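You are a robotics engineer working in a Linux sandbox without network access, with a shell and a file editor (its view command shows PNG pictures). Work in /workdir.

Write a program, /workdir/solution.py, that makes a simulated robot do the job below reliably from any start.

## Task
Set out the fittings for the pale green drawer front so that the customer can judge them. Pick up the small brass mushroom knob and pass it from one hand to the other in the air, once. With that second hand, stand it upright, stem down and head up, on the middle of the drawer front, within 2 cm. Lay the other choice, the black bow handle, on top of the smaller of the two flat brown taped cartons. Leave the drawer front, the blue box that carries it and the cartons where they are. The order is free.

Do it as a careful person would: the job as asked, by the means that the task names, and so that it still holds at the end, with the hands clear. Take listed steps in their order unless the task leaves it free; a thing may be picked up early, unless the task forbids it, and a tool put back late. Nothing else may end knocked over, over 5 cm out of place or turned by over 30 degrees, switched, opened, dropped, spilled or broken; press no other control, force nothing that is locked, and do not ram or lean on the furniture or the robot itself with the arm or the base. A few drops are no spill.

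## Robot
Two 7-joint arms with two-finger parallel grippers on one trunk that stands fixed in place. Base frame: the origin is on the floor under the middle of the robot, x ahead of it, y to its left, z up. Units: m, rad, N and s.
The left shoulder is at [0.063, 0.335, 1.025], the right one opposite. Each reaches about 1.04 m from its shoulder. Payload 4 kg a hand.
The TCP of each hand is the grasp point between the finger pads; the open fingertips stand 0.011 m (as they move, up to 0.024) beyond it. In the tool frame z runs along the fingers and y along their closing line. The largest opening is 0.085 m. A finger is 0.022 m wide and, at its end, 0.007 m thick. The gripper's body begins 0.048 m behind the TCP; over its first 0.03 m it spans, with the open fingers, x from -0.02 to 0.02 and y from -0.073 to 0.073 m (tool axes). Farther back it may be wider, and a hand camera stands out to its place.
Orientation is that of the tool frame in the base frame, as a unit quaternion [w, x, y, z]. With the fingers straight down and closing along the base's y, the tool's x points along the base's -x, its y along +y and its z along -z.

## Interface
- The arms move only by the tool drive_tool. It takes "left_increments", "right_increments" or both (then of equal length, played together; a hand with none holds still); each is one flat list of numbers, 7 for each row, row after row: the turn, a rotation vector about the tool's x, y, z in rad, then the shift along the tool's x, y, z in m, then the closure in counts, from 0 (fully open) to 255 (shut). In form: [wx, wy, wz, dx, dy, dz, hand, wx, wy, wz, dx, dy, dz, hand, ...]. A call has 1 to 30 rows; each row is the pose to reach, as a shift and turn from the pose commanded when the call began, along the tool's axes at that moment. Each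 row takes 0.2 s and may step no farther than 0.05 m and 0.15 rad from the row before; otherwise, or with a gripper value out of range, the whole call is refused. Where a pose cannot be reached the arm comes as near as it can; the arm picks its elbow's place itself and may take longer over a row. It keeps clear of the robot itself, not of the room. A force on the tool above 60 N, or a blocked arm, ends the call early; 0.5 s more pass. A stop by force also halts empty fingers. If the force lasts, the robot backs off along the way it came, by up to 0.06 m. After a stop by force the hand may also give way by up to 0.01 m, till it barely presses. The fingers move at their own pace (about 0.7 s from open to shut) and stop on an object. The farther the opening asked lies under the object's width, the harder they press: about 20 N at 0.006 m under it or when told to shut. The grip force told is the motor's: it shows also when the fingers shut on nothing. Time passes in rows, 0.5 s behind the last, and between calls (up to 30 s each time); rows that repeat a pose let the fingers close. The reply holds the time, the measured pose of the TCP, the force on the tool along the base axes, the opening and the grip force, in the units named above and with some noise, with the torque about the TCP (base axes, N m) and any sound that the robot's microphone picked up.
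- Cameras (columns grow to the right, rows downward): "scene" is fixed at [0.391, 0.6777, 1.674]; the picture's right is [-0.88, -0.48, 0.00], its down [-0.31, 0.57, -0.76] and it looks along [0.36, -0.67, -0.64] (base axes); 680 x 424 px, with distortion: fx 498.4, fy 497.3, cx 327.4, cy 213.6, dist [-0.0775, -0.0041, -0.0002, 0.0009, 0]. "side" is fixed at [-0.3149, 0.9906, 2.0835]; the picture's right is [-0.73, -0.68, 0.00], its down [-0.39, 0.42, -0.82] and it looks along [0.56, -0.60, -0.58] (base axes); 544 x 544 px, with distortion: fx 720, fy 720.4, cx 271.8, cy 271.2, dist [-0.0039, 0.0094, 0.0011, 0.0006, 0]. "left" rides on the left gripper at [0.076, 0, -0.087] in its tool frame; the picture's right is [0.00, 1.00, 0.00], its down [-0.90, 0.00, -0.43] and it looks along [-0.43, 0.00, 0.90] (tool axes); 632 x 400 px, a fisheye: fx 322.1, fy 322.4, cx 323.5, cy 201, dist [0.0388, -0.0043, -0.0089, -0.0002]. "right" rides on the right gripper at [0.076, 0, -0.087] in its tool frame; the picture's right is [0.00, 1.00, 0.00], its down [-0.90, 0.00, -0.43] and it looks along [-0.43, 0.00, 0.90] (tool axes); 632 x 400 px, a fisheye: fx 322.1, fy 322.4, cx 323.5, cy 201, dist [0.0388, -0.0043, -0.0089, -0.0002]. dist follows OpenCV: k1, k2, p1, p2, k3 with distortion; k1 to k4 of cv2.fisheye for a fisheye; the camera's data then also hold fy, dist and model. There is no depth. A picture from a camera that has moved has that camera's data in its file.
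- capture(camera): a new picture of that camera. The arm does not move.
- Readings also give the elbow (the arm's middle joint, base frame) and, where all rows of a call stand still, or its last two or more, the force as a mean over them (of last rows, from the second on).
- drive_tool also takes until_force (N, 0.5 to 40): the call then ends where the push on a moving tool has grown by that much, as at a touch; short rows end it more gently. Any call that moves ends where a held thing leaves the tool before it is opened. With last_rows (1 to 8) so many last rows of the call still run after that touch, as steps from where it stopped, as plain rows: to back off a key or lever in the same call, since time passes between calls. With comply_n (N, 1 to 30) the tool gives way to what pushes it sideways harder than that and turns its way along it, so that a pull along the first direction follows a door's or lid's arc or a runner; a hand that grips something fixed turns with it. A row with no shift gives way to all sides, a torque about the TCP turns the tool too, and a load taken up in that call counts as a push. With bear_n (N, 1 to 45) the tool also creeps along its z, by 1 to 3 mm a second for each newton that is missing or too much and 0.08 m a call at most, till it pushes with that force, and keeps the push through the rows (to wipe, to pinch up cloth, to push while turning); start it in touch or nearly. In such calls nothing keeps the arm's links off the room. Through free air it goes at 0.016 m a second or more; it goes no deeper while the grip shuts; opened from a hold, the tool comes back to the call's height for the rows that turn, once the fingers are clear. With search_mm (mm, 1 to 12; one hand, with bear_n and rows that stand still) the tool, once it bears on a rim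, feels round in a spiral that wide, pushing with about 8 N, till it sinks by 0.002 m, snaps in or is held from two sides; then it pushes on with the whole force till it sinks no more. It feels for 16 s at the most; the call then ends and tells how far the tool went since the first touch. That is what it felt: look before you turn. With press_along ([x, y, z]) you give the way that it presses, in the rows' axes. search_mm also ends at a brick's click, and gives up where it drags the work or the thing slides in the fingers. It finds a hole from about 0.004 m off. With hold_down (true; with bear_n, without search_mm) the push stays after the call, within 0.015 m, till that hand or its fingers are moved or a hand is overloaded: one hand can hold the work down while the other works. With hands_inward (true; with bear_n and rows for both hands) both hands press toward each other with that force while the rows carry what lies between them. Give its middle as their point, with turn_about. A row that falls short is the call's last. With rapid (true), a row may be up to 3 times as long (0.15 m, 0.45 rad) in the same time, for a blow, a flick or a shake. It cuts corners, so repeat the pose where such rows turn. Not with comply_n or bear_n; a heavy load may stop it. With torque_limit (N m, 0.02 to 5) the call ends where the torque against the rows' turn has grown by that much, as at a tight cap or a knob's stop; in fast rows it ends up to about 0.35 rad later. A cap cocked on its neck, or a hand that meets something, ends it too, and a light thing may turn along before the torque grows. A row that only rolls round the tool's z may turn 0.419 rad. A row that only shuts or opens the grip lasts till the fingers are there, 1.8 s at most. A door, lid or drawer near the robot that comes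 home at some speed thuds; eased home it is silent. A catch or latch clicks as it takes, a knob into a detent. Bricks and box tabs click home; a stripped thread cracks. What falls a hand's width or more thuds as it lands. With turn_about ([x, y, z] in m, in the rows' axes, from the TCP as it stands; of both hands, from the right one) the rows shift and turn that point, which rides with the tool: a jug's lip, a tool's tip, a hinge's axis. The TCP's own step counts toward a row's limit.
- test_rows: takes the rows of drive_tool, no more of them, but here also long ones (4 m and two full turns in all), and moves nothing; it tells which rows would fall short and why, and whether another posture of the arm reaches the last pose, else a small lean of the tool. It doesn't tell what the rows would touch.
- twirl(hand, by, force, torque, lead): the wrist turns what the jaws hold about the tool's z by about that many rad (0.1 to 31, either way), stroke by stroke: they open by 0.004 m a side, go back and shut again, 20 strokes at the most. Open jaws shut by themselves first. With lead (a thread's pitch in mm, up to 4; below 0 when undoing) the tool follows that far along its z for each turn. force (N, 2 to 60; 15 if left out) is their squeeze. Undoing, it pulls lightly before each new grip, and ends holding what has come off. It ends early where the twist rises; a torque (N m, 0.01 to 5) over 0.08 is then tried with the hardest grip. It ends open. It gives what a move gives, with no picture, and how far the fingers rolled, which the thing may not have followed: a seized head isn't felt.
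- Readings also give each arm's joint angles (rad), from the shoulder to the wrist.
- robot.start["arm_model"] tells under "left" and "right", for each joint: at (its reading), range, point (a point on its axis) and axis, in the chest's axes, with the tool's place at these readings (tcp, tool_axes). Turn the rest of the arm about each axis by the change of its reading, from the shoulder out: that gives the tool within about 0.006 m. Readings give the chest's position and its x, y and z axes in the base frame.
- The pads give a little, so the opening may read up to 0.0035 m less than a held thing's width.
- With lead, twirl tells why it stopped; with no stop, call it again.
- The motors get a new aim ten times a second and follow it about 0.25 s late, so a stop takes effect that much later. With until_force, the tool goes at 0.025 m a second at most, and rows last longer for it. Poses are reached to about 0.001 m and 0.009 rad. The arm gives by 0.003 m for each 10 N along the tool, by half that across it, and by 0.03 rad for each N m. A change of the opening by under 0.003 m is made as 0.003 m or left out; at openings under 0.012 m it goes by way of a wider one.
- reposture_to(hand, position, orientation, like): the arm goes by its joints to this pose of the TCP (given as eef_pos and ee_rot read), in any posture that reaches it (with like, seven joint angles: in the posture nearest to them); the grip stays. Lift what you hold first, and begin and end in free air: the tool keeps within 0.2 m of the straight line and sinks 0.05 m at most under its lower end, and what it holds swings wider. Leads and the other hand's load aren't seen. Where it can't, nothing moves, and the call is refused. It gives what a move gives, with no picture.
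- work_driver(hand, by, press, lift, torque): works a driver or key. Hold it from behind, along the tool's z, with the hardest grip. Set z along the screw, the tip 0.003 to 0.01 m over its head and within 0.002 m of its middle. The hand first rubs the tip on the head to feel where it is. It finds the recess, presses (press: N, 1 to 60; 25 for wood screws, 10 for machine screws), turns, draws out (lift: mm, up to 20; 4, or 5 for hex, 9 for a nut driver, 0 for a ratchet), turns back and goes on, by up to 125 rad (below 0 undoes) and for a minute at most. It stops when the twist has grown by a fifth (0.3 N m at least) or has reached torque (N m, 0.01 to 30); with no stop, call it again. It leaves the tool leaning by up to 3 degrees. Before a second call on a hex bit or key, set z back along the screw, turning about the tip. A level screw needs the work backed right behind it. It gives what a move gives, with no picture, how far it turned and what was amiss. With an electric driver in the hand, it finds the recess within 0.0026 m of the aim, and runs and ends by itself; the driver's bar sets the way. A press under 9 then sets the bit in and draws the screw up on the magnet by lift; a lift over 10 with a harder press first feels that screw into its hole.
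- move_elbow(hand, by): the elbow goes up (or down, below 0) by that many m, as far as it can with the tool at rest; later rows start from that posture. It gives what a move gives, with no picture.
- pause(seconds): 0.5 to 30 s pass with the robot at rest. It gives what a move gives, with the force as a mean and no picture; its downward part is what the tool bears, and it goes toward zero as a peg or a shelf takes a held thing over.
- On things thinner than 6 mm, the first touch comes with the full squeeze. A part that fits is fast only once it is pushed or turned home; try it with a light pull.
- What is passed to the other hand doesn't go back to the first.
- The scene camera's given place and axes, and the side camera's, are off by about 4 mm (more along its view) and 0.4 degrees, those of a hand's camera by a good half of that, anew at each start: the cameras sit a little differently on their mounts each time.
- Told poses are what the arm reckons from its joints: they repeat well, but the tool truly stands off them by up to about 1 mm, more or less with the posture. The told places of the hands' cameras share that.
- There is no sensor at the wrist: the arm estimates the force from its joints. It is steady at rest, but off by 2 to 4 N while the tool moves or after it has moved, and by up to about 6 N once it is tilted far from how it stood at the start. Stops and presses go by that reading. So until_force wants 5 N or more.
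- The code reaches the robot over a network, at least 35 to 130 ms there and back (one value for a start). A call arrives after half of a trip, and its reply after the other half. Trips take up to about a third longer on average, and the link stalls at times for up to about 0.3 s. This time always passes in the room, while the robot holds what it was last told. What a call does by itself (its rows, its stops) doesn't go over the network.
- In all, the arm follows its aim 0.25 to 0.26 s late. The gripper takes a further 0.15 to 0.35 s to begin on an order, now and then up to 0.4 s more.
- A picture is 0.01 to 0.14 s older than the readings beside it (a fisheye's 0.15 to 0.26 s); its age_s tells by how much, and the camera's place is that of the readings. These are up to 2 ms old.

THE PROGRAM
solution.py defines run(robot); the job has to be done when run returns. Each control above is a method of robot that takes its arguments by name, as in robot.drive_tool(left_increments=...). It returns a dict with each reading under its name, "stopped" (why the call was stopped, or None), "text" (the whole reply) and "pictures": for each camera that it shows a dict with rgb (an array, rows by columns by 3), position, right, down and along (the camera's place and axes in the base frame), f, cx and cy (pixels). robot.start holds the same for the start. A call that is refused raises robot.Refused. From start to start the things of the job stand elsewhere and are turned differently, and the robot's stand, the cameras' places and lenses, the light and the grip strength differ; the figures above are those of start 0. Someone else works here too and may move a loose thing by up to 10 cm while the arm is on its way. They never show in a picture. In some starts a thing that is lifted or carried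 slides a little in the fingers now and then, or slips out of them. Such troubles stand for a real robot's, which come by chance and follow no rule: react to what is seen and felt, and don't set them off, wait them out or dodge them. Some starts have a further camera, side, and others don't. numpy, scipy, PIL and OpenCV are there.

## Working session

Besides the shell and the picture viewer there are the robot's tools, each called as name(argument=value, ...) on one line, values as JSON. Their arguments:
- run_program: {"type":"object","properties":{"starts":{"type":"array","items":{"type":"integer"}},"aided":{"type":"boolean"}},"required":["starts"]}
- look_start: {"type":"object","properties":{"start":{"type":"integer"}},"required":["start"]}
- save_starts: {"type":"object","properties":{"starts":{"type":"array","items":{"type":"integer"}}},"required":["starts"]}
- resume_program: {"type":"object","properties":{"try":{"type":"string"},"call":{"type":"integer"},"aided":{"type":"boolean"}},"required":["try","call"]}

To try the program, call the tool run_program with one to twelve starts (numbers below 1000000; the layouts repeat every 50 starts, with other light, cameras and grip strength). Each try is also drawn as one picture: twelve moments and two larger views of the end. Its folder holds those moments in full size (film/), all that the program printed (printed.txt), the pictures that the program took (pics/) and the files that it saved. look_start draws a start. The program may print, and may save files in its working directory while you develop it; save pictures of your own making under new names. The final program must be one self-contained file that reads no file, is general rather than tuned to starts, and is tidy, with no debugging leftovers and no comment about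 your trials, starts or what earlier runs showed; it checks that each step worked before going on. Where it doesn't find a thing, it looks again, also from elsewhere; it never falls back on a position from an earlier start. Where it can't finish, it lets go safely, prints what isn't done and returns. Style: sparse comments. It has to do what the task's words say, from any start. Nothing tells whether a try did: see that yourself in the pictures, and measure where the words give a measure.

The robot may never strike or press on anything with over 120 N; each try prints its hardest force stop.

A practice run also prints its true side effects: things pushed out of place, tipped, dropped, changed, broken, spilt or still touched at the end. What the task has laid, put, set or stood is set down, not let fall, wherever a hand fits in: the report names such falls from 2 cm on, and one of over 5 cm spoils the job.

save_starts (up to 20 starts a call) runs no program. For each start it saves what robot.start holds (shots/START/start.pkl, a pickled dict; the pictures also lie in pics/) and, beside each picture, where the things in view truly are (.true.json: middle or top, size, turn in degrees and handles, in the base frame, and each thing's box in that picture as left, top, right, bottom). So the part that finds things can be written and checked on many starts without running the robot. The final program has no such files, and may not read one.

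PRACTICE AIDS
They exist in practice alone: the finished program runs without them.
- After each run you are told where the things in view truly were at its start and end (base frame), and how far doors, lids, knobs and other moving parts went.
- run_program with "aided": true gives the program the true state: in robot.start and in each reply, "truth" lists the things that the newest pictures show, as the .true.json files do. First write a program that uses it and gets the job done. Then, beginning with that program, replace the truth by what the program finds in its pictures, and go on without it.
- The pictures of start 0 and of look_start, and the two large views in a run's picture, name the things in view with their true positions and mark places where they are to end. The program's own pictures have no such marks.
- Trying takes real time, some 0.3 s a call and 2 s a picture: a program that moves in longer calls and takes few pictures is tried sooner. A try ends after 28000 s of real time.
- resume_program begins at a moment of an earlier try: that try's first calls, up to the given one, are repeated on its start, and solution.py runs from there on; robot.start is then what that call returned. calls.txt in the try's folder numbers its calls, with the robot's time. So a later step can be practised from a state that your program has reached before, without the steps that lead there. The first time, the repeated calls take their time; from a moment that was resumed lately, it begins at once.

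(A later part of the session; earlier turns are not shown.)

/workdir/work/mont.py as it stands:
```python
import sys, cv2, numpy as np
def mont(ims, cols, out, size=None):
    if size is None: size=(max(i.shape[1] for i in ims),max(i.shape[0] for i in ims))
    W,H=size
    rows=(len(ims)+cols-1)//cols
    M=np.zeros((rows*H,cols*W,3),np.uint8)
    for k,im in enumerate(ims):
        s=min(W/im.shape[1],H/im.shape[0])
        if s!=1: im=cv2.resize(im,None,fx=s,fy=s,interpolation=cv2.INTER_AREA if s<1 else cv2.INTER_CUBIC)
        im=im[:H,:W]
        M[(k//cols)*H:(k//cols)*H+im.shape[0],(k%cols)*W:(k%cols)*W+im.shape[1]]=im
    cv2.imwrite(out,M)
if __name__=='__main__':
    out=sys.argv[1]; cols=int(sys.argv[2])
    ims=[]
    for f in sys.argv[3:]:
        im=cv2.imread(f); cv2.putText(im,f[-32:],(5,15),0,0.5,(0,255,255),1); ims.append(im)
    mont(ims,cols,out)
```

View /workdir/work/m1.png

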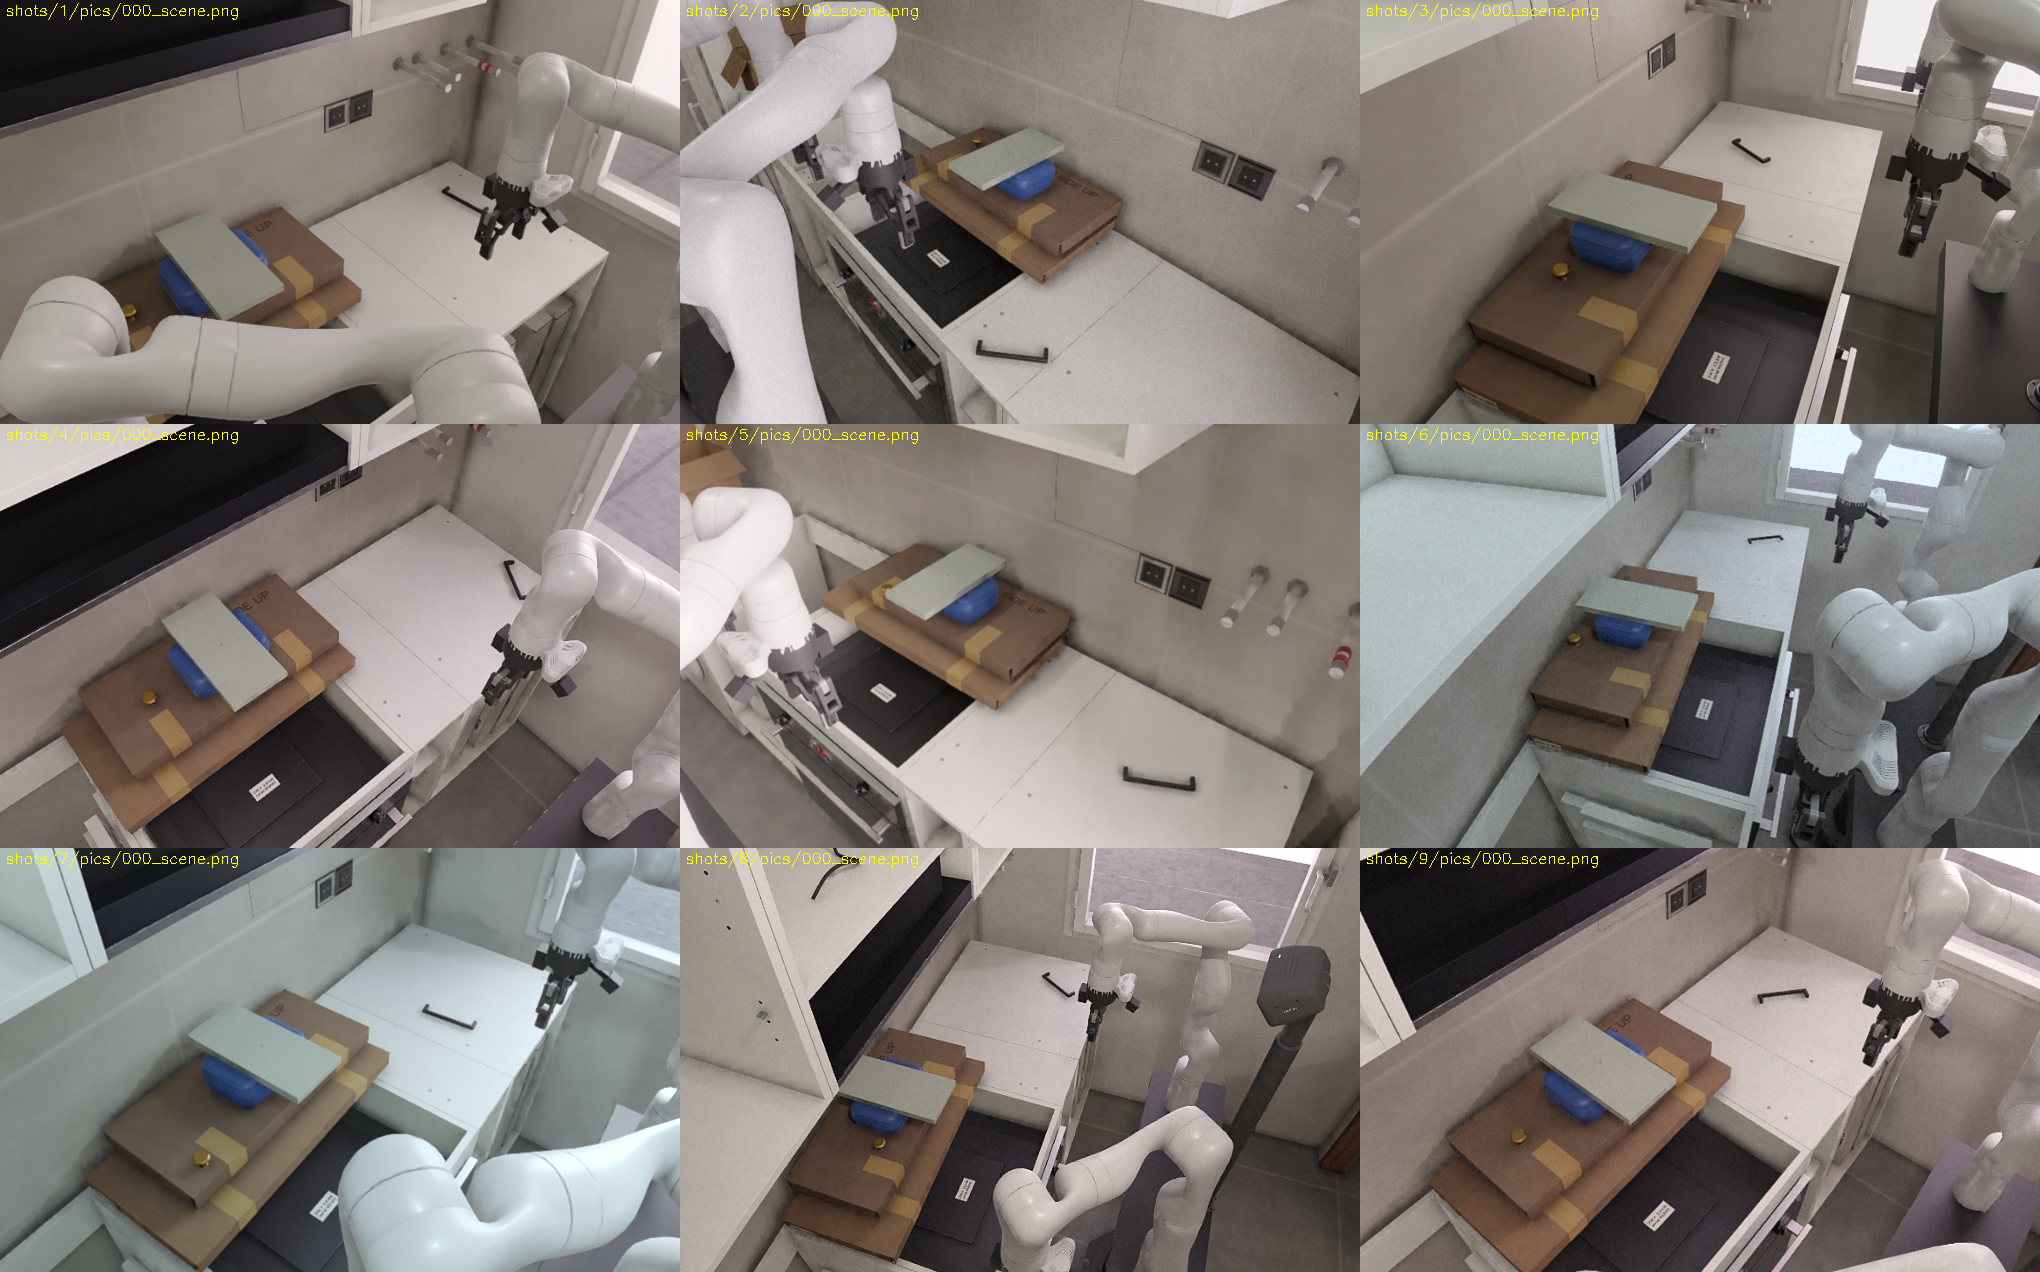

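save_starts(starts=[30,31,32,33,34,35,36,37,38,39,40,41,42,43,44,45,46,47,48,49])

```text
shots/30: start.pkl, pics/000_scene.true.json, pics/000_right.true.json, pics/000_left.true.json, pics/000_side.true.json
shots/31: start.pkl, pics/000_scene.true.json, pics/000_right.true.json, pics/000_left.true.json, pics/000_side.true.json
shots/32: start.pkl, pics/000_scene.true.json, pics/000_right.true.json, pics/000_left.true.json, pics/000_side.true.json
shots/33: start.pkl, pics/000_scene.true.json, pics/000_right.true.json, pics/000_left.true.json, pics/000_side.true.json
shots/34: start.pkl, pics/000_scene.true.json, pics/000_right.true.json, pics/000_left.true.json, pics/000_side.true.json
shots/35: start.pkl, pics/000_scene.true.json, pics/000_right.true.json, pics/000_left.true.json, pics/000_side.true.json
shots/36: start.pkl, pics/000_scene.true.json, pics/000_right.true.json, pics/000_left.true.json, pics/000_side.true.json
shots/37: start.pkl, pics/000_scene.true.json, pics/000_right.true.json, pics/000_left.true.json, pics/000_side.true.json
shots/38: start.pkl, pics/000_scene.true.json, pics/000_right.true.json, pics/000_left.true.json, pics/000_side.true.json
shots/39: start.pkl, pics/000_scene.true.json, pics/000_right.true.json, pics/000_left.true.json, pics/000_side.true.json
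shots/40: start.pkl, pics/000_scene.true.json, pics/000_right.true.json, pics/000_left.true.json, pics/000_side.true.json
shots/41: start.pkl, pics/000_scene.true.json, pics/000_right.true.json, pics/000_left.true.json, pics/000_side.true.json
shots/42: start.pkl, pics/000_scene.true.json, pics/000_right.true.json, pics/000_left.true.json, pics/000_side.true.json
shots/43: start.pkl, pics/000_scene.true.json, pics/000_right.true.json, pics/000_left.true.json, pics/000_side.true.json
shots/44: start.pkl, pics/000_scene.true.json, pics/000_right.true.json, pics/000_left.true.json, pics/000_side.true.json
shots/45: start.pkl, pics/000_scene.true.json, pics/000_right.true.json, pics/000_left.true.json, pics/000_side.true.json
shots/46: start.pkl, pics/000_scene.true.json, pics/000_right.true.json, pics/000_left.true.json, pics/000_side.true.json
shots/47: start.pkl, pics/000_scene.true.json, pics/000_right.true.json, pics/000_left.true.json, pics/000_side.true.json
shots/48: start.pkl, pics/000_scene.true.json, pics/000_right.true.json, pics/000_left.true.json, pics/000_side.true.json
shots/49: start.pkl, pics/000_scene.true.json, pics/000_right.true.json, pics/000_left.true.json, pics/000_side.true.json
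```

```bash
cd /workdir; cat shots/29/pics/000_scene.true.json; echo; cat > work/summ.py <<'E'
import pickle, json, glob, numpy as np, os,sys
for i in range(29,50):
    s=pickle.load(open(f'shots/{i}/start.pkl','rb'))
    th={}
    for f in glob.glob(f'shots/{i}/pics/*.true.json'):
        for t in json.load(open(f))['things']:
            th.setdefault(t['name'],t)
    print(i, len(s['pictures']), s['pictures']['scene']['position'].round(2), np.round(s['left_eef_pos'],2), np.round(s['right_eef_pos'],2),end=' ')
    for n,t in sorted(th.items()):
        print('|',n[:8],t.get('centre'),t.get('yaw'),end='')
    print()
E
python3 work/summ.py
```

```text
{"time_s": 0.0, "things": [{"name": "brass knob", "centre": [0.963, -0.394, 0.988], "size": [0.031, 0.031, 0.026], "yaw": -95.0, "tilt": 0, "foot_top_z": [0.975, 1.001], "box": [128, 296, 146, 316]}, {"name": "drawer front", "centre": [0.672, -0.488, 1.058], "size": [0.3, 0.14, 0.018], "yaw": -45.0, "tilt": 0, "foot_top_z": [1.049, 1.067], "box": [192, 162, 365, 252]}, {"name": "bow handle", "centre": [0.014, -0.87, 0.876], "size": [0.15, 0.032, 0.012], "yaw": -21.0, "tilt": 0, "foot_top_z": [0.87, 0.882], "box": [424, 117, 469, 126]}, {"name": "runner kit carton", "centre": [0.711, -0.503, 0.947], "size": [0.58, 0.262, 0.055], "yaw": -134.0, "tilt": 0, "foot_top_z": [0.92, 0.975], "box": [115, 146, 368, 388]}, {"name": "lunch box lid", "centre": [0.684, -0.5, 1.042], "handles": [[0.635, -0.451, 1.025]], "moves": "turns", "axis": [0.71, 0.71, 0.0], "pivot": [0.736, -0.552, 1.019], "now": -0.0, "shut_open": [0.0, 105.0], "box": [217, 171, 316, 258]}, {"name": "lunch box", "centre": [0.686, -0.502, 0.996], "size": [0.21, 0.138, 0.043], "yaw": -135.0, "tilt": 0, "foot_top_z": [0.975, 1.018], "box": [218, 238, 299, 270]}]}
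29 4 [0.86 0.23 1.69] [ 0.37 -0.06  1.19] [ 0.33 -0.43  1.19] | bow hand [0.014, -0.87, 0.876] -21.0| brass kn [0.963, -0.394, 0.988] -95.0| drawer f [0.672, -0.488, 1.058] -45.0| lunch bo [0.686, -0.502, 0.996] -135.0| lunch bo [0.684, -0.5, 1.042] None| runner k [0.711, -0.503, 0.947] -134.0
30 4 [0.29 0.68 1.68] [0.35 0.15 1.21] [ 0.34 -0.17  1.19] | bow hand [0.587, -0.701, 0.876] 130.0| brass kn [0.908, 0.268, 0.988] 106.0| drawer f [0.82, 0.13, 1.058] 0.0| runner k [0.858, 0.147, 0.947] -90.0
31 4 [0.12 0.52 1.94] [0.32 0.57 1.19] [ 0.35 -0.13  1.19] | bow hand [0.716, -0.522, 0.876] -106.0| brass kn [0.845, 0.34, 0.988] -10.0| drawer f [0.77, 0.08, 1.058] 0.0| runner k [0.808, 0.097, 0.947] -90.0
32 4 [0.34 0.94 1.65] [0.3  0.58 1.19] [ 0.35 -0.13  1.19] | bow hand [0.513, -0.492, 0.876] -138.0| brass kn [0.957, 0.301, 0.988] -53.0| drawer f [0.82, 0.18, 1.058] 0.0| runner k [0.858, 0.197, 0.947] -90.0
33 4 [-0.07  0.56  2.09] [0.38 0.26 1.19] [ 0.36 -0.1   1.19] | bow hand [0.568, -0.31, 0.876] -55.0| brass kn [0.883, 0.383, 0.988] -2.0| drawer f [0.82, 0.18, 1.058] 0.0| runner k [0.858, 0.197, 0.947] -90.0
34 4 [ 0.45 -0.79  1.74] [0.3  0.59 1.19] [ 0.36 -0.12  1.19] | bow hand [0.744, -0.378, 0.876] 103.0| brass kn [0.807, 0.364, 0.988] -52.0| drawer f [0.87, 0.13, 1.058] 0.0| runner k [0.908, 0.147, 0.947] -90.0
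35 4 [0.5  0.77 1.71] [0.33 0.18 1.21] [ 0.35 -0.14  1.19] | bow hand [0.485, -0.429, 0.876] 137.0| brass kn [0.769, 0.321, 0.988] 92.0| drawer f [0.82, 0.13, 1.058] 0.0| runner k [0.858, 0.147, 0.947] -90.0
36 4 [0.18 1.16 1.9 ] [0.3  0.59 1.23] [ 0.36 -0.12  1.22] | bow hand [0.694, -0.434, 0.876] 160.0| brass kn [0.926, 0.362, 0.988] -120.0| drawer f [0.82, 0.13, 1.058] 0.0| runner k [0.858, 0.147, 0.947] -90.0
37 4 [0.3  0.62 1.79] [0.33 0.18 1.23] [ 0.35 -0.14  1.19] | bow hand [0.785, -0.344, 0.876] 3.0| brass kn [0.92, 0.343, 0.988] -17.0| drawer f [0.82, 0.18, 1.058] 0.0| runner k [0.858, 0.197, 0.947] -90.0
38 4 [0.05 1.39 2.18] [0.33 0.55 1.23] [ 0.33 -0.19  1.19] | bow hand [0.544, -0.591, 0.876] 7.0| brass kn [0.834, 0.235, 0.988] -161.0| drawer f [0.87, 0.08, 1.058] 0.0| runner k [0.908, 0.097, 0.947] -90.0
39 4 [0.37 0.71 1.8 ] [0.33 0.18 1.19] [ 0.37 -0.07  1.19] | bow hand [0.574, -0.356, 0.876] 84.0| brass kn [0.966, 0.365, 0.988] -7.0| drawer f [0.82, 0.23, 1.058] 0.0| runner k [0.858, 0.247, 0.947] -90.0
40 4 [-0.21  0.77  1.79] [0.35 0.14 1.19] [ 0.36 -0.13  1.19] | bow hand [0.538, -0.665, 0.876] -124.0| brass kn [0.961, 0.278, 0.988] -89.0| drawer f [0.82, 0.13, 1.058] 0.0| runner k [0.858, 0.147, 0.947] -90.0
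41 4 [ 0.21 -0.49  1.99] [0.32 0.57 1.19] [ 0.34 -0.15  1.19] | bow hand [0.782, -0.515, 0.876] 154.0| brass kn [0.762, 0.277, 0.988] 173.0| drawer f [0.82, 0.08, 1.058] 0.0| runner k [0.858, 0.097, 0.947] -90.0
42 4 [ 0.23 -0.5   1.88] [0.38 0.26 1.19] [ 0.37 -0.07  1.22] | bow hand [0.463, -0.339, 0.876] 46.0| brass kn [0.746, 0.323, 0.988] 13.0| drawer f [0.82, 0.18, 1.058] 0.0| runner k [0.858, 0.197, 0.947] -90.0
43 4 [0.28 1.08 1.74] [0.32 0.19 1.22] [ 0.36 -0.11  1.19] | bow hand [0.684, -0.427, 0.876] 58.0| brass kn [0.896, 0.412, 0.988] 68.0| drawer f [0.82, 0.13, 1.058] 0.0| runner k [0.858, 0.147, 0.947] -90.0
44 4 [ 0.2  -0.58  1.86] [0.29 0.59 1.19] [ 0.36 -0.12  1.19] | bow hand [0.592, -0.385, 0.876] -75.0| brass kn [0.959, 0.415, 0.988] -119.0| drawer f [0.82, 0.13, 1.058] 0.0| runner k [0.858, 0.147, 0.947] -90.0
45 4 [0.27 0.56 1.84] [0.33 0.19 1.19] [ 0.36 -0.11  1.23] | bow hand [0.515, -0.464, 0.876] 162.0| brass kn [0.881, 0.284, 0.988] 157.0| drawer f [0.82, 0.13, 1.058] 0.0| runner k [0.858, 0.147, 0.947] -90.0
46 4 [ 0.28 -0.54  1.9 ] [0.3  0.59 1.19] [ 0.36 -0.11  1.19] | bow hand [0.646, -0.412, 0.876] 4.0| brass kn [0.934, 0.372, 0.988] 24.0| drawer f [0.87, 0.13, 1.058] 0.0| runner k [0.908, 0.147, 0.947] -90.0
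47 4 [0.11 1.46 2.16] [0.3  0.59 1.19] [ 0.36 -0.12  1.19] | bow hand [0.486, -0.472, 0.876] 85.0| brass kn [0.892, 0.34, 0.988] -13.0| drawer f [0.82, 0.18, 1.058] 0.0| runner k [0.858, 0.197, 0.947] -90.0
48 4 [-0.    0.52  1.91] [0.27 0.61 1.21] [ 0.37 -0.05  1.19] | bow hand [0.852, -0.394, 0.876] -51.0| brass kn [0.802, 0.434, 0.988] 133.0| drawer f [0.77, 0.28, 1.058] 0.0| runner k [0.808, 0.297, 0.947] -90.0
49 4 [0.46 0.99 1.66] [0.29 0.59 1.22] [ 0.36 -0.12  1.19] | bow hand [0.626, -0.422, 0.876] 31.0| brass kn [0.779, 0.438, 0.988] -98.0| drawer f [0.82, 0.18, 1.058] 0.0| runner k [0.858, 0.197, 0.947] -90.0
```

```bash
cd /workdir; python3 work/mont.py work/m1.png 2 shots/29/pics/000_{scene,side,left,right}.png; python3 - <<'E'
import cv2,sys
sys.path.insert(0,'work')
from mont import mont
ims=[cv2.imread(f'shots/{i}/pics/000_side.png') for i in [1,2,5,12,17,23,24,42]]
mont(ims,4,'work/m2.png',(480,480))
E
```

```text
(no output)
```

View /workdir/work/m1.png

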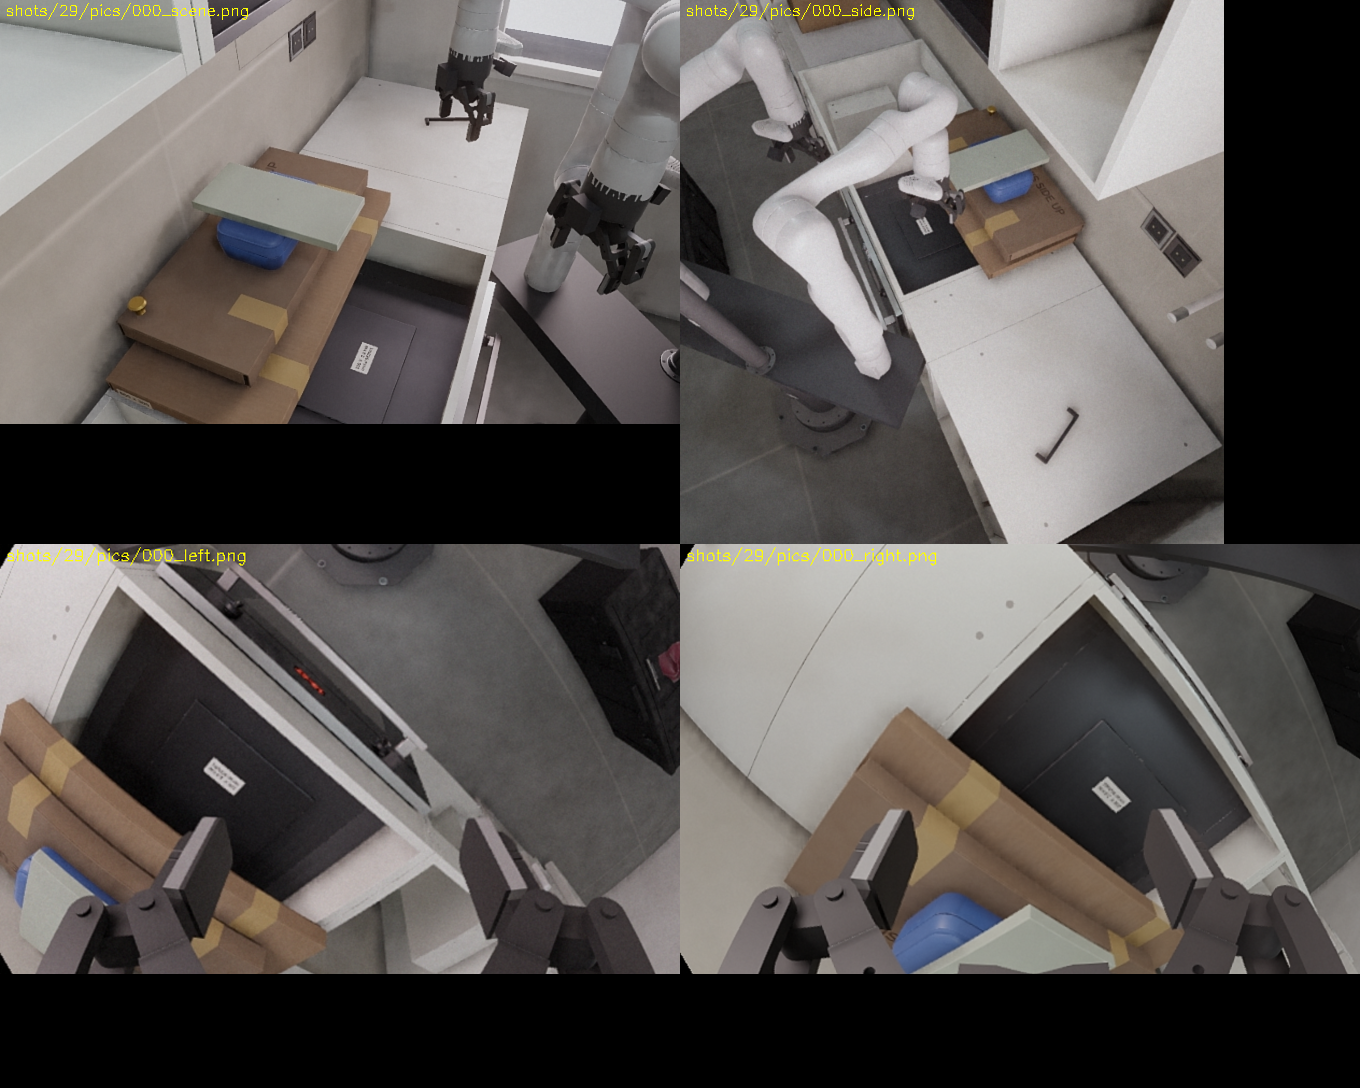

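View /workdir/work/m2.png

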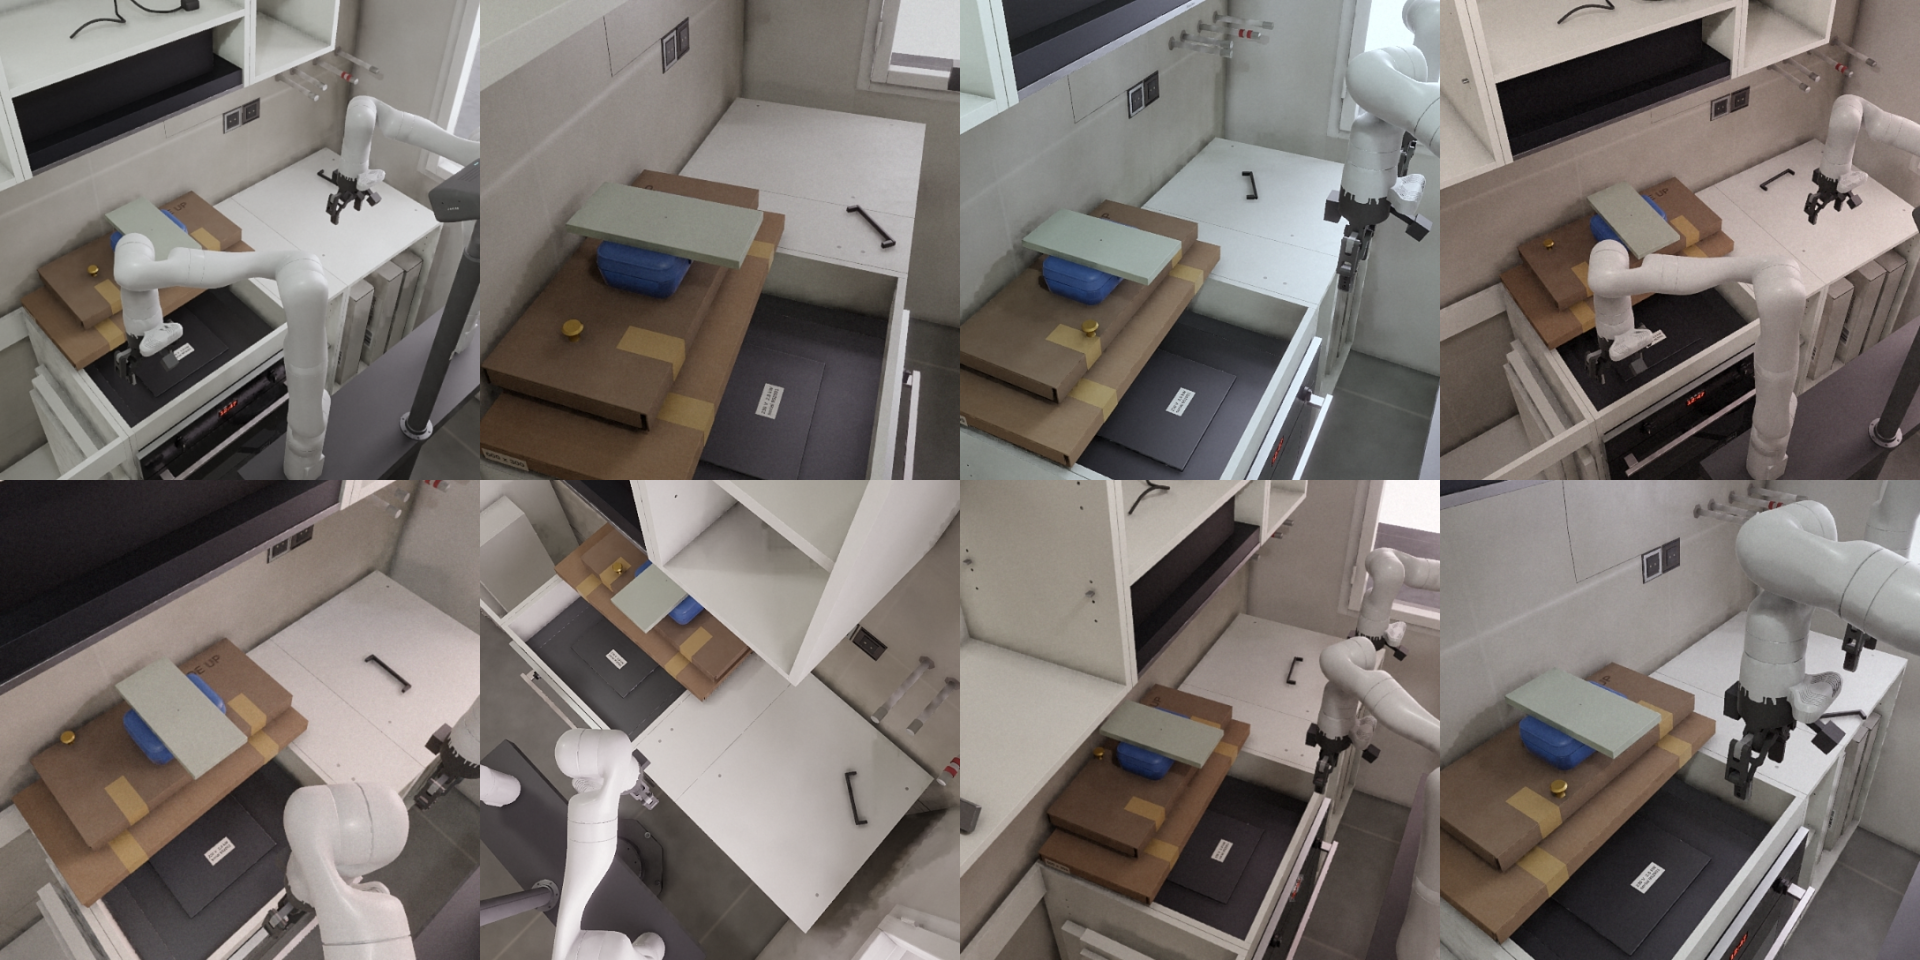

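```bash
cd /workdir; cat > work/geo.py <<'E'
import numpy as np, cv2, pickle, json, glob
def project(pic, P):
    P=np.asarray(P,float); d=P-pic['position']
    x,y,z=d@pic['right'],d@pic['down'],d@pic['along']
    k=pic['dist']
    if pic['model']=='fisheye':
        r=np.maximum(np.hypot(x,y),1e-9); t=np.arctan2(r,z); t2=t*t
        s=t*(1+t2*(k[0]+t2*(k[1]+t2*(k[2]+t2*k[3]))))/r
        a,b=x*s,y*s
    else:
        z=np.maximum(z,1e-6); x,y=x/z,y/z; r2=x*x+y*y
        s=1+r2*(k[0]+r2*(k[1]+r2*k[4]))
        a=x*s+2*k[2]*x*y+k[3]*(r2+2*x*x); b=y*s+k[2]*(r2+2*y*y)+2*k[3]*x*y
    return np.stack([pic['cx']+pic['f']*a,pic['cy']+pic['fy']*b],-1)
def rays(pic, uv):
    uv=np.asarray(uv,float); a=(uv[...,0]-pic['cx'])/pic['f']; b=(uv[...,1]-pic['cy'])/pic['fy']; k=pic['dist']
    if pic['model']=='fisheye':
        r=np.maximum(np.hypot(a,b),1e-9); t=r.copy()
        for _ in range(8):
            t2=t*t; t=r/(1+t2*(k[0]+t2*(k[1]+t2*(k[2]+t2*k[3]))))
        x,y,z=a/r*np.sin(t),b/r*np.sin(t),np.cos(t)
    else:
        x,y=a,b
        for _ in range(8):
            r2=x*x+y*y; s=1+r2*(k[0]+r2*(k[1]+r2*k[4]))
            x,y=(a-2*k[2]*x*y-k[3]*(r2+2*x*x))/s,(b-k[2]*(r2+2*y*y)-2*k[3]*x*y)/s
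        z=np.ones_like(x)
    d=x[...,None]*pic['right']+y[...,None]*pic['down']+z[...,None]*pic['along']
    return d/np.linalg.norm(d,axis=-1,keepdims=True)
def load(i):
    s=pickle.load(open(f'/workdir/shots/{i}/start.pkl','rb')); th={}
    for f in glob.glob(f'/workdir/shots/{i}/pics/*.true.json'):
        for t in json.load(open(f))['things']: th.setdefault(t['name'],t)
    return s,th
def room(th):
    d=th['drawer front']; a=np.radians(d['yaw'])
    return np.array([[np.cos(a),-np.sin(a),0],[np.sin(a),np.cos(a),0],[0,0,1]]),np.array(d['centre'][:2]+[0])
def drawbox(im,pic,R,o,lo,hi,col,sc=1):
    import itertools
    c=np.array(list(itertools.product(*zip(lo,hi))),float)
    for i in range(8):
        for j in range(i):
            if bin(i^j).count('1')==1:
                P=np.linspace(c[i],c[j],30)@R.T+o
                P=P[(P-pic['position'])@pic['along']>0.05]
                if len(P)<2: continue
                uv=project(pic,P); 
                if pic['model']!='fisheye':
                    d=P-pic['position']; uv=uv[np.hypot(d@pic['right'],d@pic['down'])/(d@pic['along'])<1.3]
                if len(uv)>1: cv2.polylines(im,[(((uv+.5)*sc-.5)*16).astype(np.int32)],False,col,1,cv2.LINE_AA,4)
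def loadpic(png):
    p=json.load(open(png[:-4]+'.json'))
    for k in ('position','right','down','along','dist'): p[k]=np.array(p[k])
    p['rgb']=cv2.imread(png)[...,::-1].copy(); return p
E
cat > work/roomov.py <<'E'
import sys; sys.path.insert(0,'/workdir/work')
from geo import *; from mont import mont
ims=[]
for i,c in [(0,'side'),(8,'scene'),(23,'side'),(24,'side')]:
    s,th=load(i); pic=s['pictures'][c]; R,o=room(th)
    im=cv2.resize(pic['rgb'][...,::-1],None,fx=1.5,fy=1.5,interpolation=cv2.INTER_CUBIC)
    for lo,hi,col in [((-.093,-.273,.92),(.169,.307,.975),(0,255,0)),((-.15,-.07,1.049),(.15,.07,1.067),(0,255,0)),
        ((-.14,-.3,1.45),(.19,.3,1.6),(0,0,255)),((-.39,-.9,.86),(.19,-.28,.87),(255,0,0)),((-.17,-.3,.87),(.18,.37,.92),(255,0,255))]:
        drawbox(im,pic,R,o,lo,hi,col,1.5)
    ims.append(im)
mont(ims,2,'/workdir/work/m1.png',(860,816))
E
python3 work/roomov.py
```

```text
(no output)
```

View /workdir/work/m1.png

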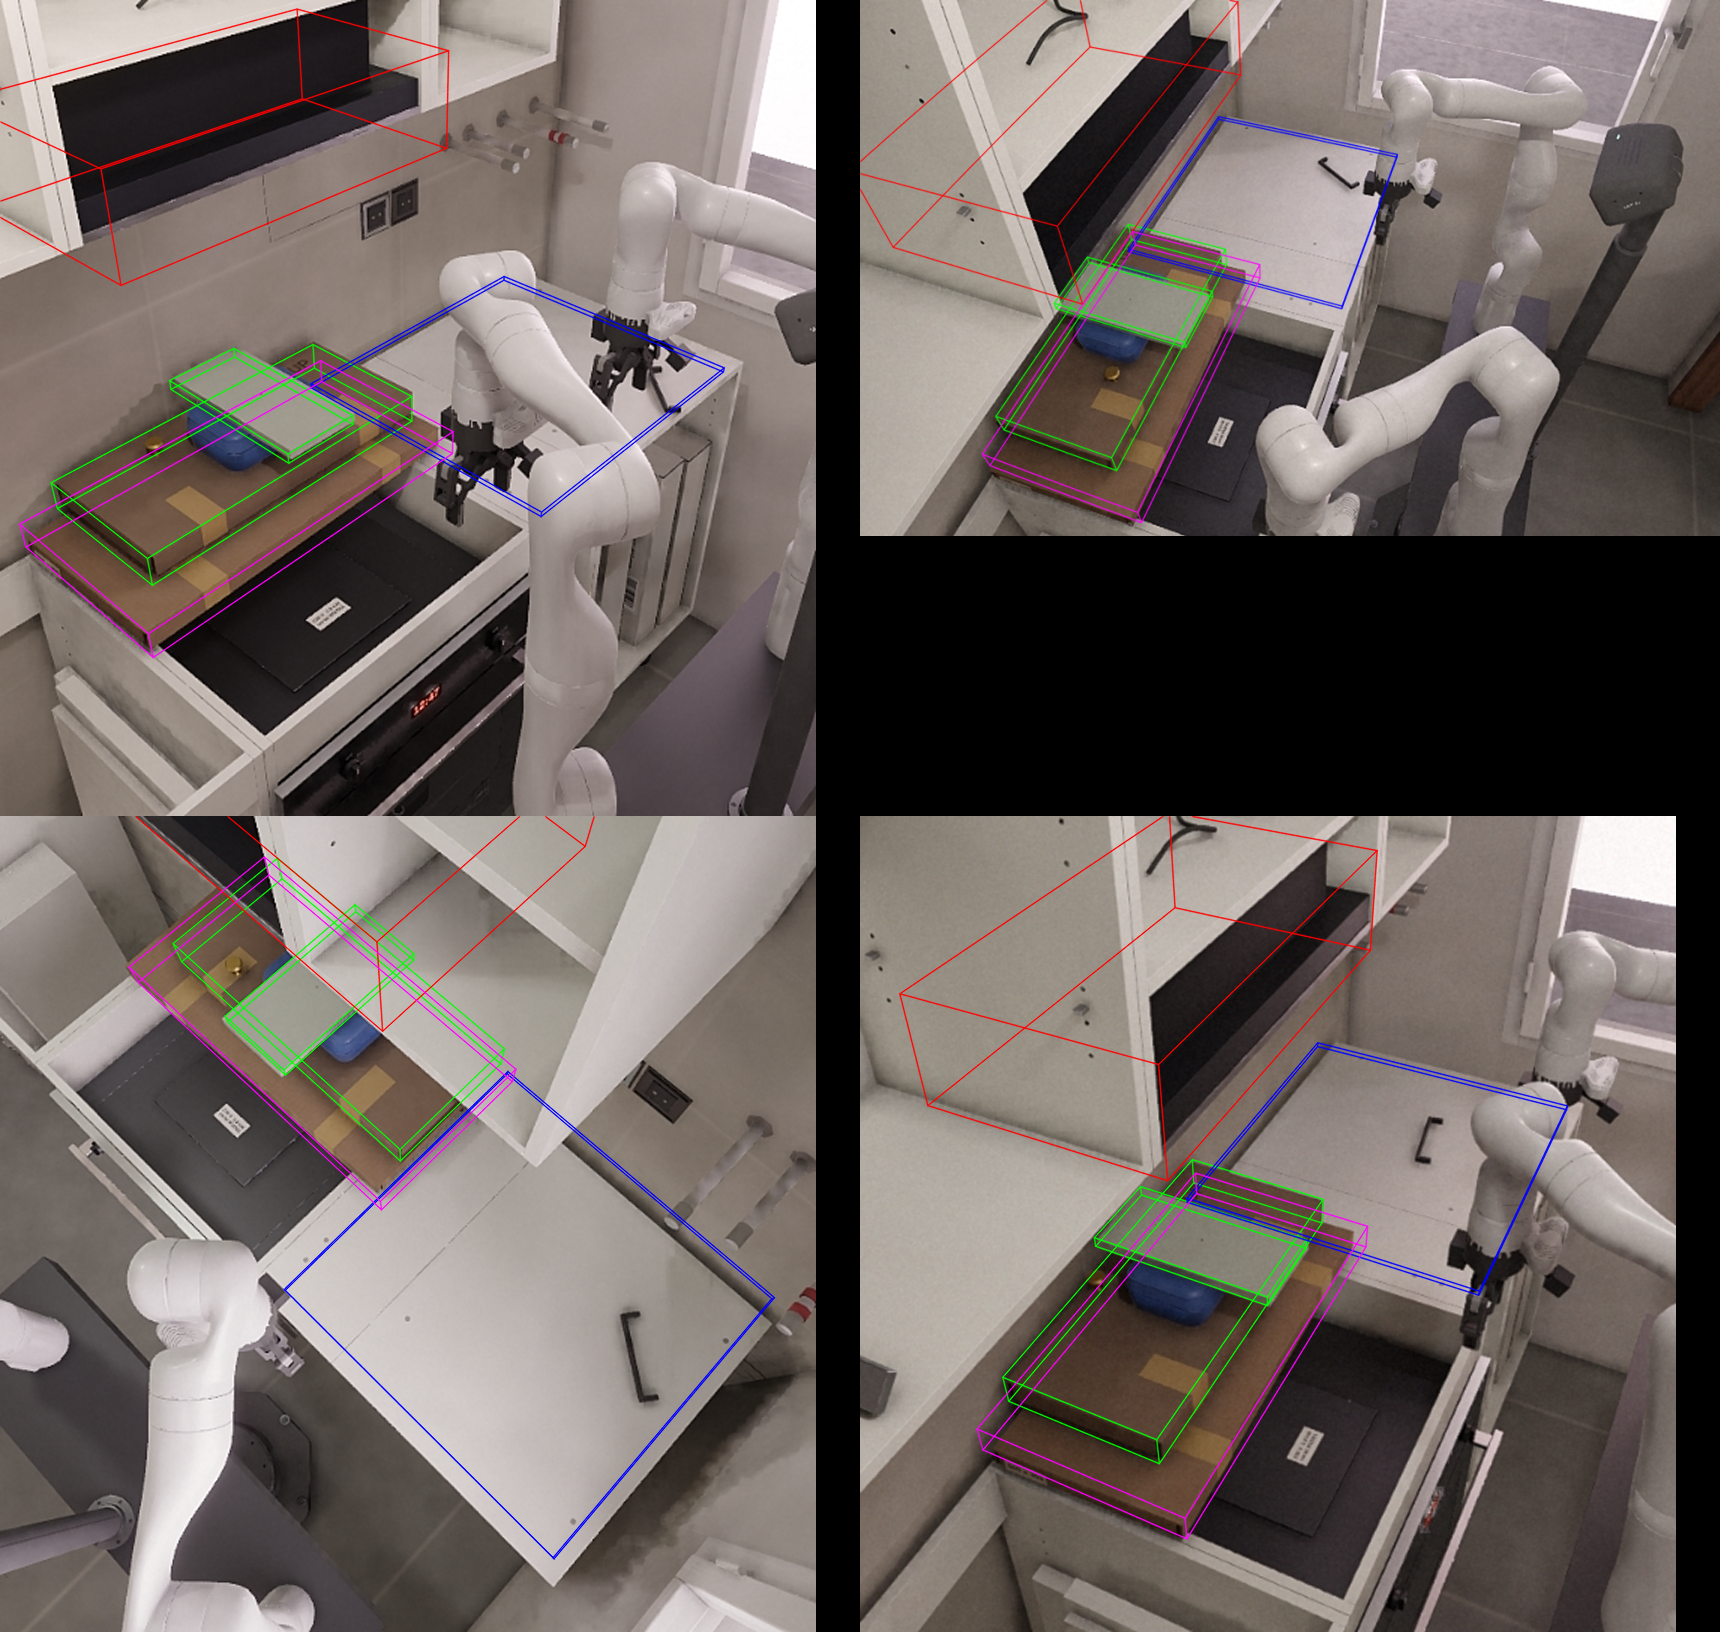

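```bash
cd /workdir; cat > work/tri.py <<'E'
import sys; sys.path.insert(0,'/workdir/work')
from geo import *
def tri(obs,sc=1.5):
    A=np.zeros((3,3));b=np.zeros(3)
    for i,c,u,v in obs:
        s,th=load(i); pic=s['pictures'][c]; R,o=room(th)
        d=rays(pic,np.array([(u+.5)/sc-.5,(v+.5)/sc-.5]))@R; p=(pic['position']-o)@R
        M=np.eye(3)-np.outer(d,d); A+=M;b+=M@p
    return np.linalg.solve(A,b).round(3)
def onz(i,c,u,v,z,sc=1.5):
    s,th=load(i); pic=s['pictures'][c]; R,o=room(th)
    d=rays(pic,np.array([(u+.5)/sc-.5,(v+.5)/sc-.5]))@R; p=(pic['position']-o)@R
    return (p+d*(z-p[2])/d[2]).round(3)
print('A',tri([(0,'side',80,247),(8,'scene',192,318),(24,'side',300,354)]))
print('B',tri([(0,'side',555,60),(23,'side',537,349),(24,'side',587,34)]))
print('pipe',tri([(0,'side',517,168),(23,'side',672,406)]),tri([(0,'side',524,151),(23,'side',733,431)]))
print('counter',onz(0,'side',741,364,.87),onz(23,'side',555,769,.87),onz(23,'side',780,485,.87),onz(0,'side',505,265,.87),onz(0,'side',520,528,.87),onz(0,'side',445,496,.87),onz(0,'side',245,733,.87))
print('lower carton',onz(0,'side',149,630,.92),onz(0,'side',18,527,.92),onz(0,'side',440,433,.92),onz(23,'side',378,368,.92),onz(23,'side',128,152,.92))
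E
python3 work/tri.py; python3 - <<'E'
import cv2,sys
sys.path.insert(0,'/workdir/work')
from mont import mont
from geo import *
ims=[]
for i,c in [(2,'side'),(3,'scene'),(7,'scene'),(17,'side'),(42,'side'),(29,'scene')]:
    s,th=load(i); pic=s['pictures'][c]
    u,v=project(pic,th['brass knob']['centre']).round().astype(int)
    ims.append(cv2.resize(pic['rgb'][v-20:v+20,u-20:u+20,::-1],None,fx=7,fy=7,interpolation=cv2.INTER_CUBIC))
mont(ims,6,'/workdir/work/m1.png')
E
```

```text
A [-0.123  0.334  1.514]
B [-0.172 -0.527  1.532]
pipe [-0.008 -0.663  1.268] [ 0.024 -0.734  1.27 ]
counter [-0.41  -0.936  0.87 ] [-0.418 -0.927  0.87 ] [ 0.192 -0.911  0.87 ] [ 0.223 -0.946  0.87 ] [-0.39  -0.222  0.87 ] [-0.242 -0.199  0.87 ] [-0.374  0.366  0.87 ]
lower carton [-0.166  0.365  0.92 ] [0.174 0.376 0.92 ] [-0.157 -0.28   0.92 ] [-0.151 -0.276  0.92 ] [-0.173  0.369  0.92 ]
```

View /workdir/work/m1.png

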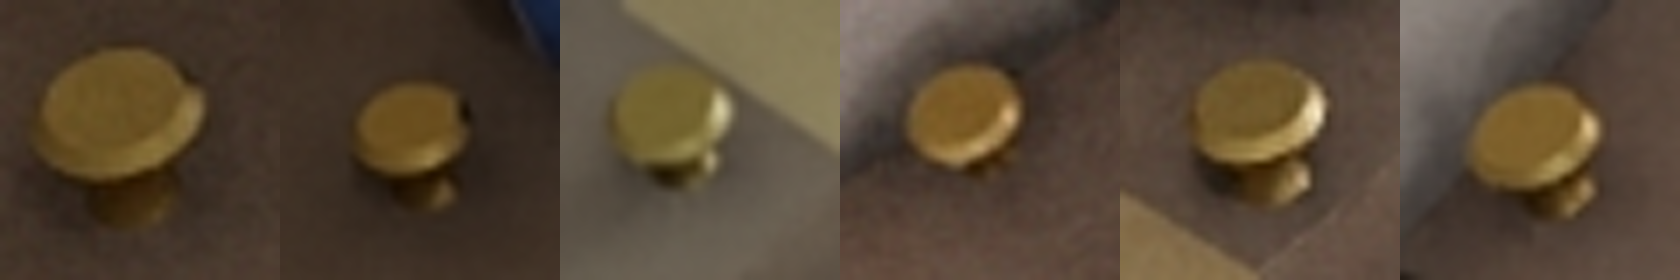

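```bash
cd /workdir; cat > work/explib.py <<'E'
import numpy as np
from scipy.spatial.transform import Rotation as Rot
def rot(q): return Rot.from_quat([q[1],q[2],q[3],q[0]]).as_matrix()
def quat(R):
    q=Rot.from_matrix(R).as_quat(); return [float(q[3]),float(q[0]),float(q[1]),float(q[2])]
def aim(az,el):
    az,el=np.radians(az),np.radians(el)
    z=np.array([np.cos(az)*np.cos(el),np.sin(az)*np.cos(el),-np.sin(el)])
    y=np.array([np.sin(az),-np.cos(az),0]); return np.stack([np.cross(y,z),y,z],1)
class B:
    def __init__(s,robot):
        s.r=robot; s.st=dict(robot.start); s.g={'left':0,'right':0}
    def pose(s,h): return np.array(s.st[h+'_eef_pos']),rot(s.st[h+'_ee_rot'])
    def up(s,r):
        s.st.update({k:v for k,v in r.items()}); return r
    def rows(s,h,p,R,g,step=.045,ang=.14):
        p0,R0=s.pose(h); d=R0.T@(np.array(p)-p0); w=Rot.from_matrix(R0.T@R).as_rotvec()
        n=int(max(1,np.ceil(np.linalg.norm(d)/step),np.ceil(np.linalg.norm(w)/ang)))
        return [float(x) for k in range(1,n+1) for x in [*(w*k/n),*(d*k/n),g]]
    def move(s,h,p,R,g=None,step=.045,hold=0,**kw):
        if g is not None: s.g[h]=g
        rows=s.rows(h,p,R,s.g[h],step); rows+=rows[-7:]*hold
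        r=s.up(s.r.drive_tool(**{h+'_increments':rows[:210]},**kw))
        p1,R1=s.pose(h)
        print(h,'t',r['clock'],'err',np.round(p1-p,4),round(Rot.from_matrix(R1.T@R).magnitude(),4),r['stopped'],r[h+'_joint angles'],r[h+'_ft_force'],r[h+'_gripper_width'],r[h+'_finger_force'],list(r.get('pictures',{})))
        return r
    def cap(s,c):
        return s.up(s.r.capture(camera=c))['pictures'][c]
E
cat work/explib.py > solution.py; cat >> solution.py <<'E'
def run(robot):
    b=B(robot)
    print([m for m in dir(robot) if not m.startswith('_')])
    T={t['name']:t for t in robot.start['truth']}
    K=np.array(T['brass knob']['centre']); H=np.array(T['bow handle']['centre'])
    p,R=b.pose('left')
    b.move('left',[.4,.3,1.2],aim(90,90))
    r=b.move('left',[.45,.35,1.2],aim(0,60))
    print(r['text']); print(r.keys())
    rows=b.rows('left',K+[.3,0,0],aim(0,40),0)
    print(robot.test_rows(left_increments=rows))
    R=aim(0,40)
    b.move('left',K-R[:,2]*.15,R); r=robot.capture(camera='left'); print(r['text'],r.keys())
    b.move('left',K-R[:,2]*.05,R); b.cap('left')
    b.move('left',K+[0,0,.008]-R[:,2]*.015,R); b.cap('left')
    b.move('left',K+[0,0,.008]-R[:,2]*.015,R,g=255,hold=5); b.cap('left')
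    b.move('left',K+[0,0,.06]-R[:,2]*.015,R); b.cap('left')
    b.move('left',[.65,.3,1.15],R)
    b.move('left',[.55,.1,1.15],aim(-45,10)); b.cap('left')
    b.move('right',[.4,-.3,1.2],aim(90,90))
    b.move('right',[.45,-.3,1.2],aim(0,60))
    b.move('right',[.5,-.15,1.10],aim(70,0)); b.cap('right')
    b.move('right',[.52,.02,1.085],aim(60,-10)); b.cap('right'); b.cap('scene'); b.cap('side')
    b.move('right',[.5,-.15,1.10],aim(70,0))
    b.move('left',[.55,.1,1.15],aim(-20,85)); b.cap('right'); b.cap('left'); b.cap('scene'); b.cap('side')
    b.move('right',[.5,-.3,1.15],aim(0,50))
    R=aim(-32,70)
    b.move('right',H-R[:,2]*.15,R); b.cap('right')
    b.move('right',H-R[:,2]*.05,R); b.cap('right')
E
```

```text
(no output)
```

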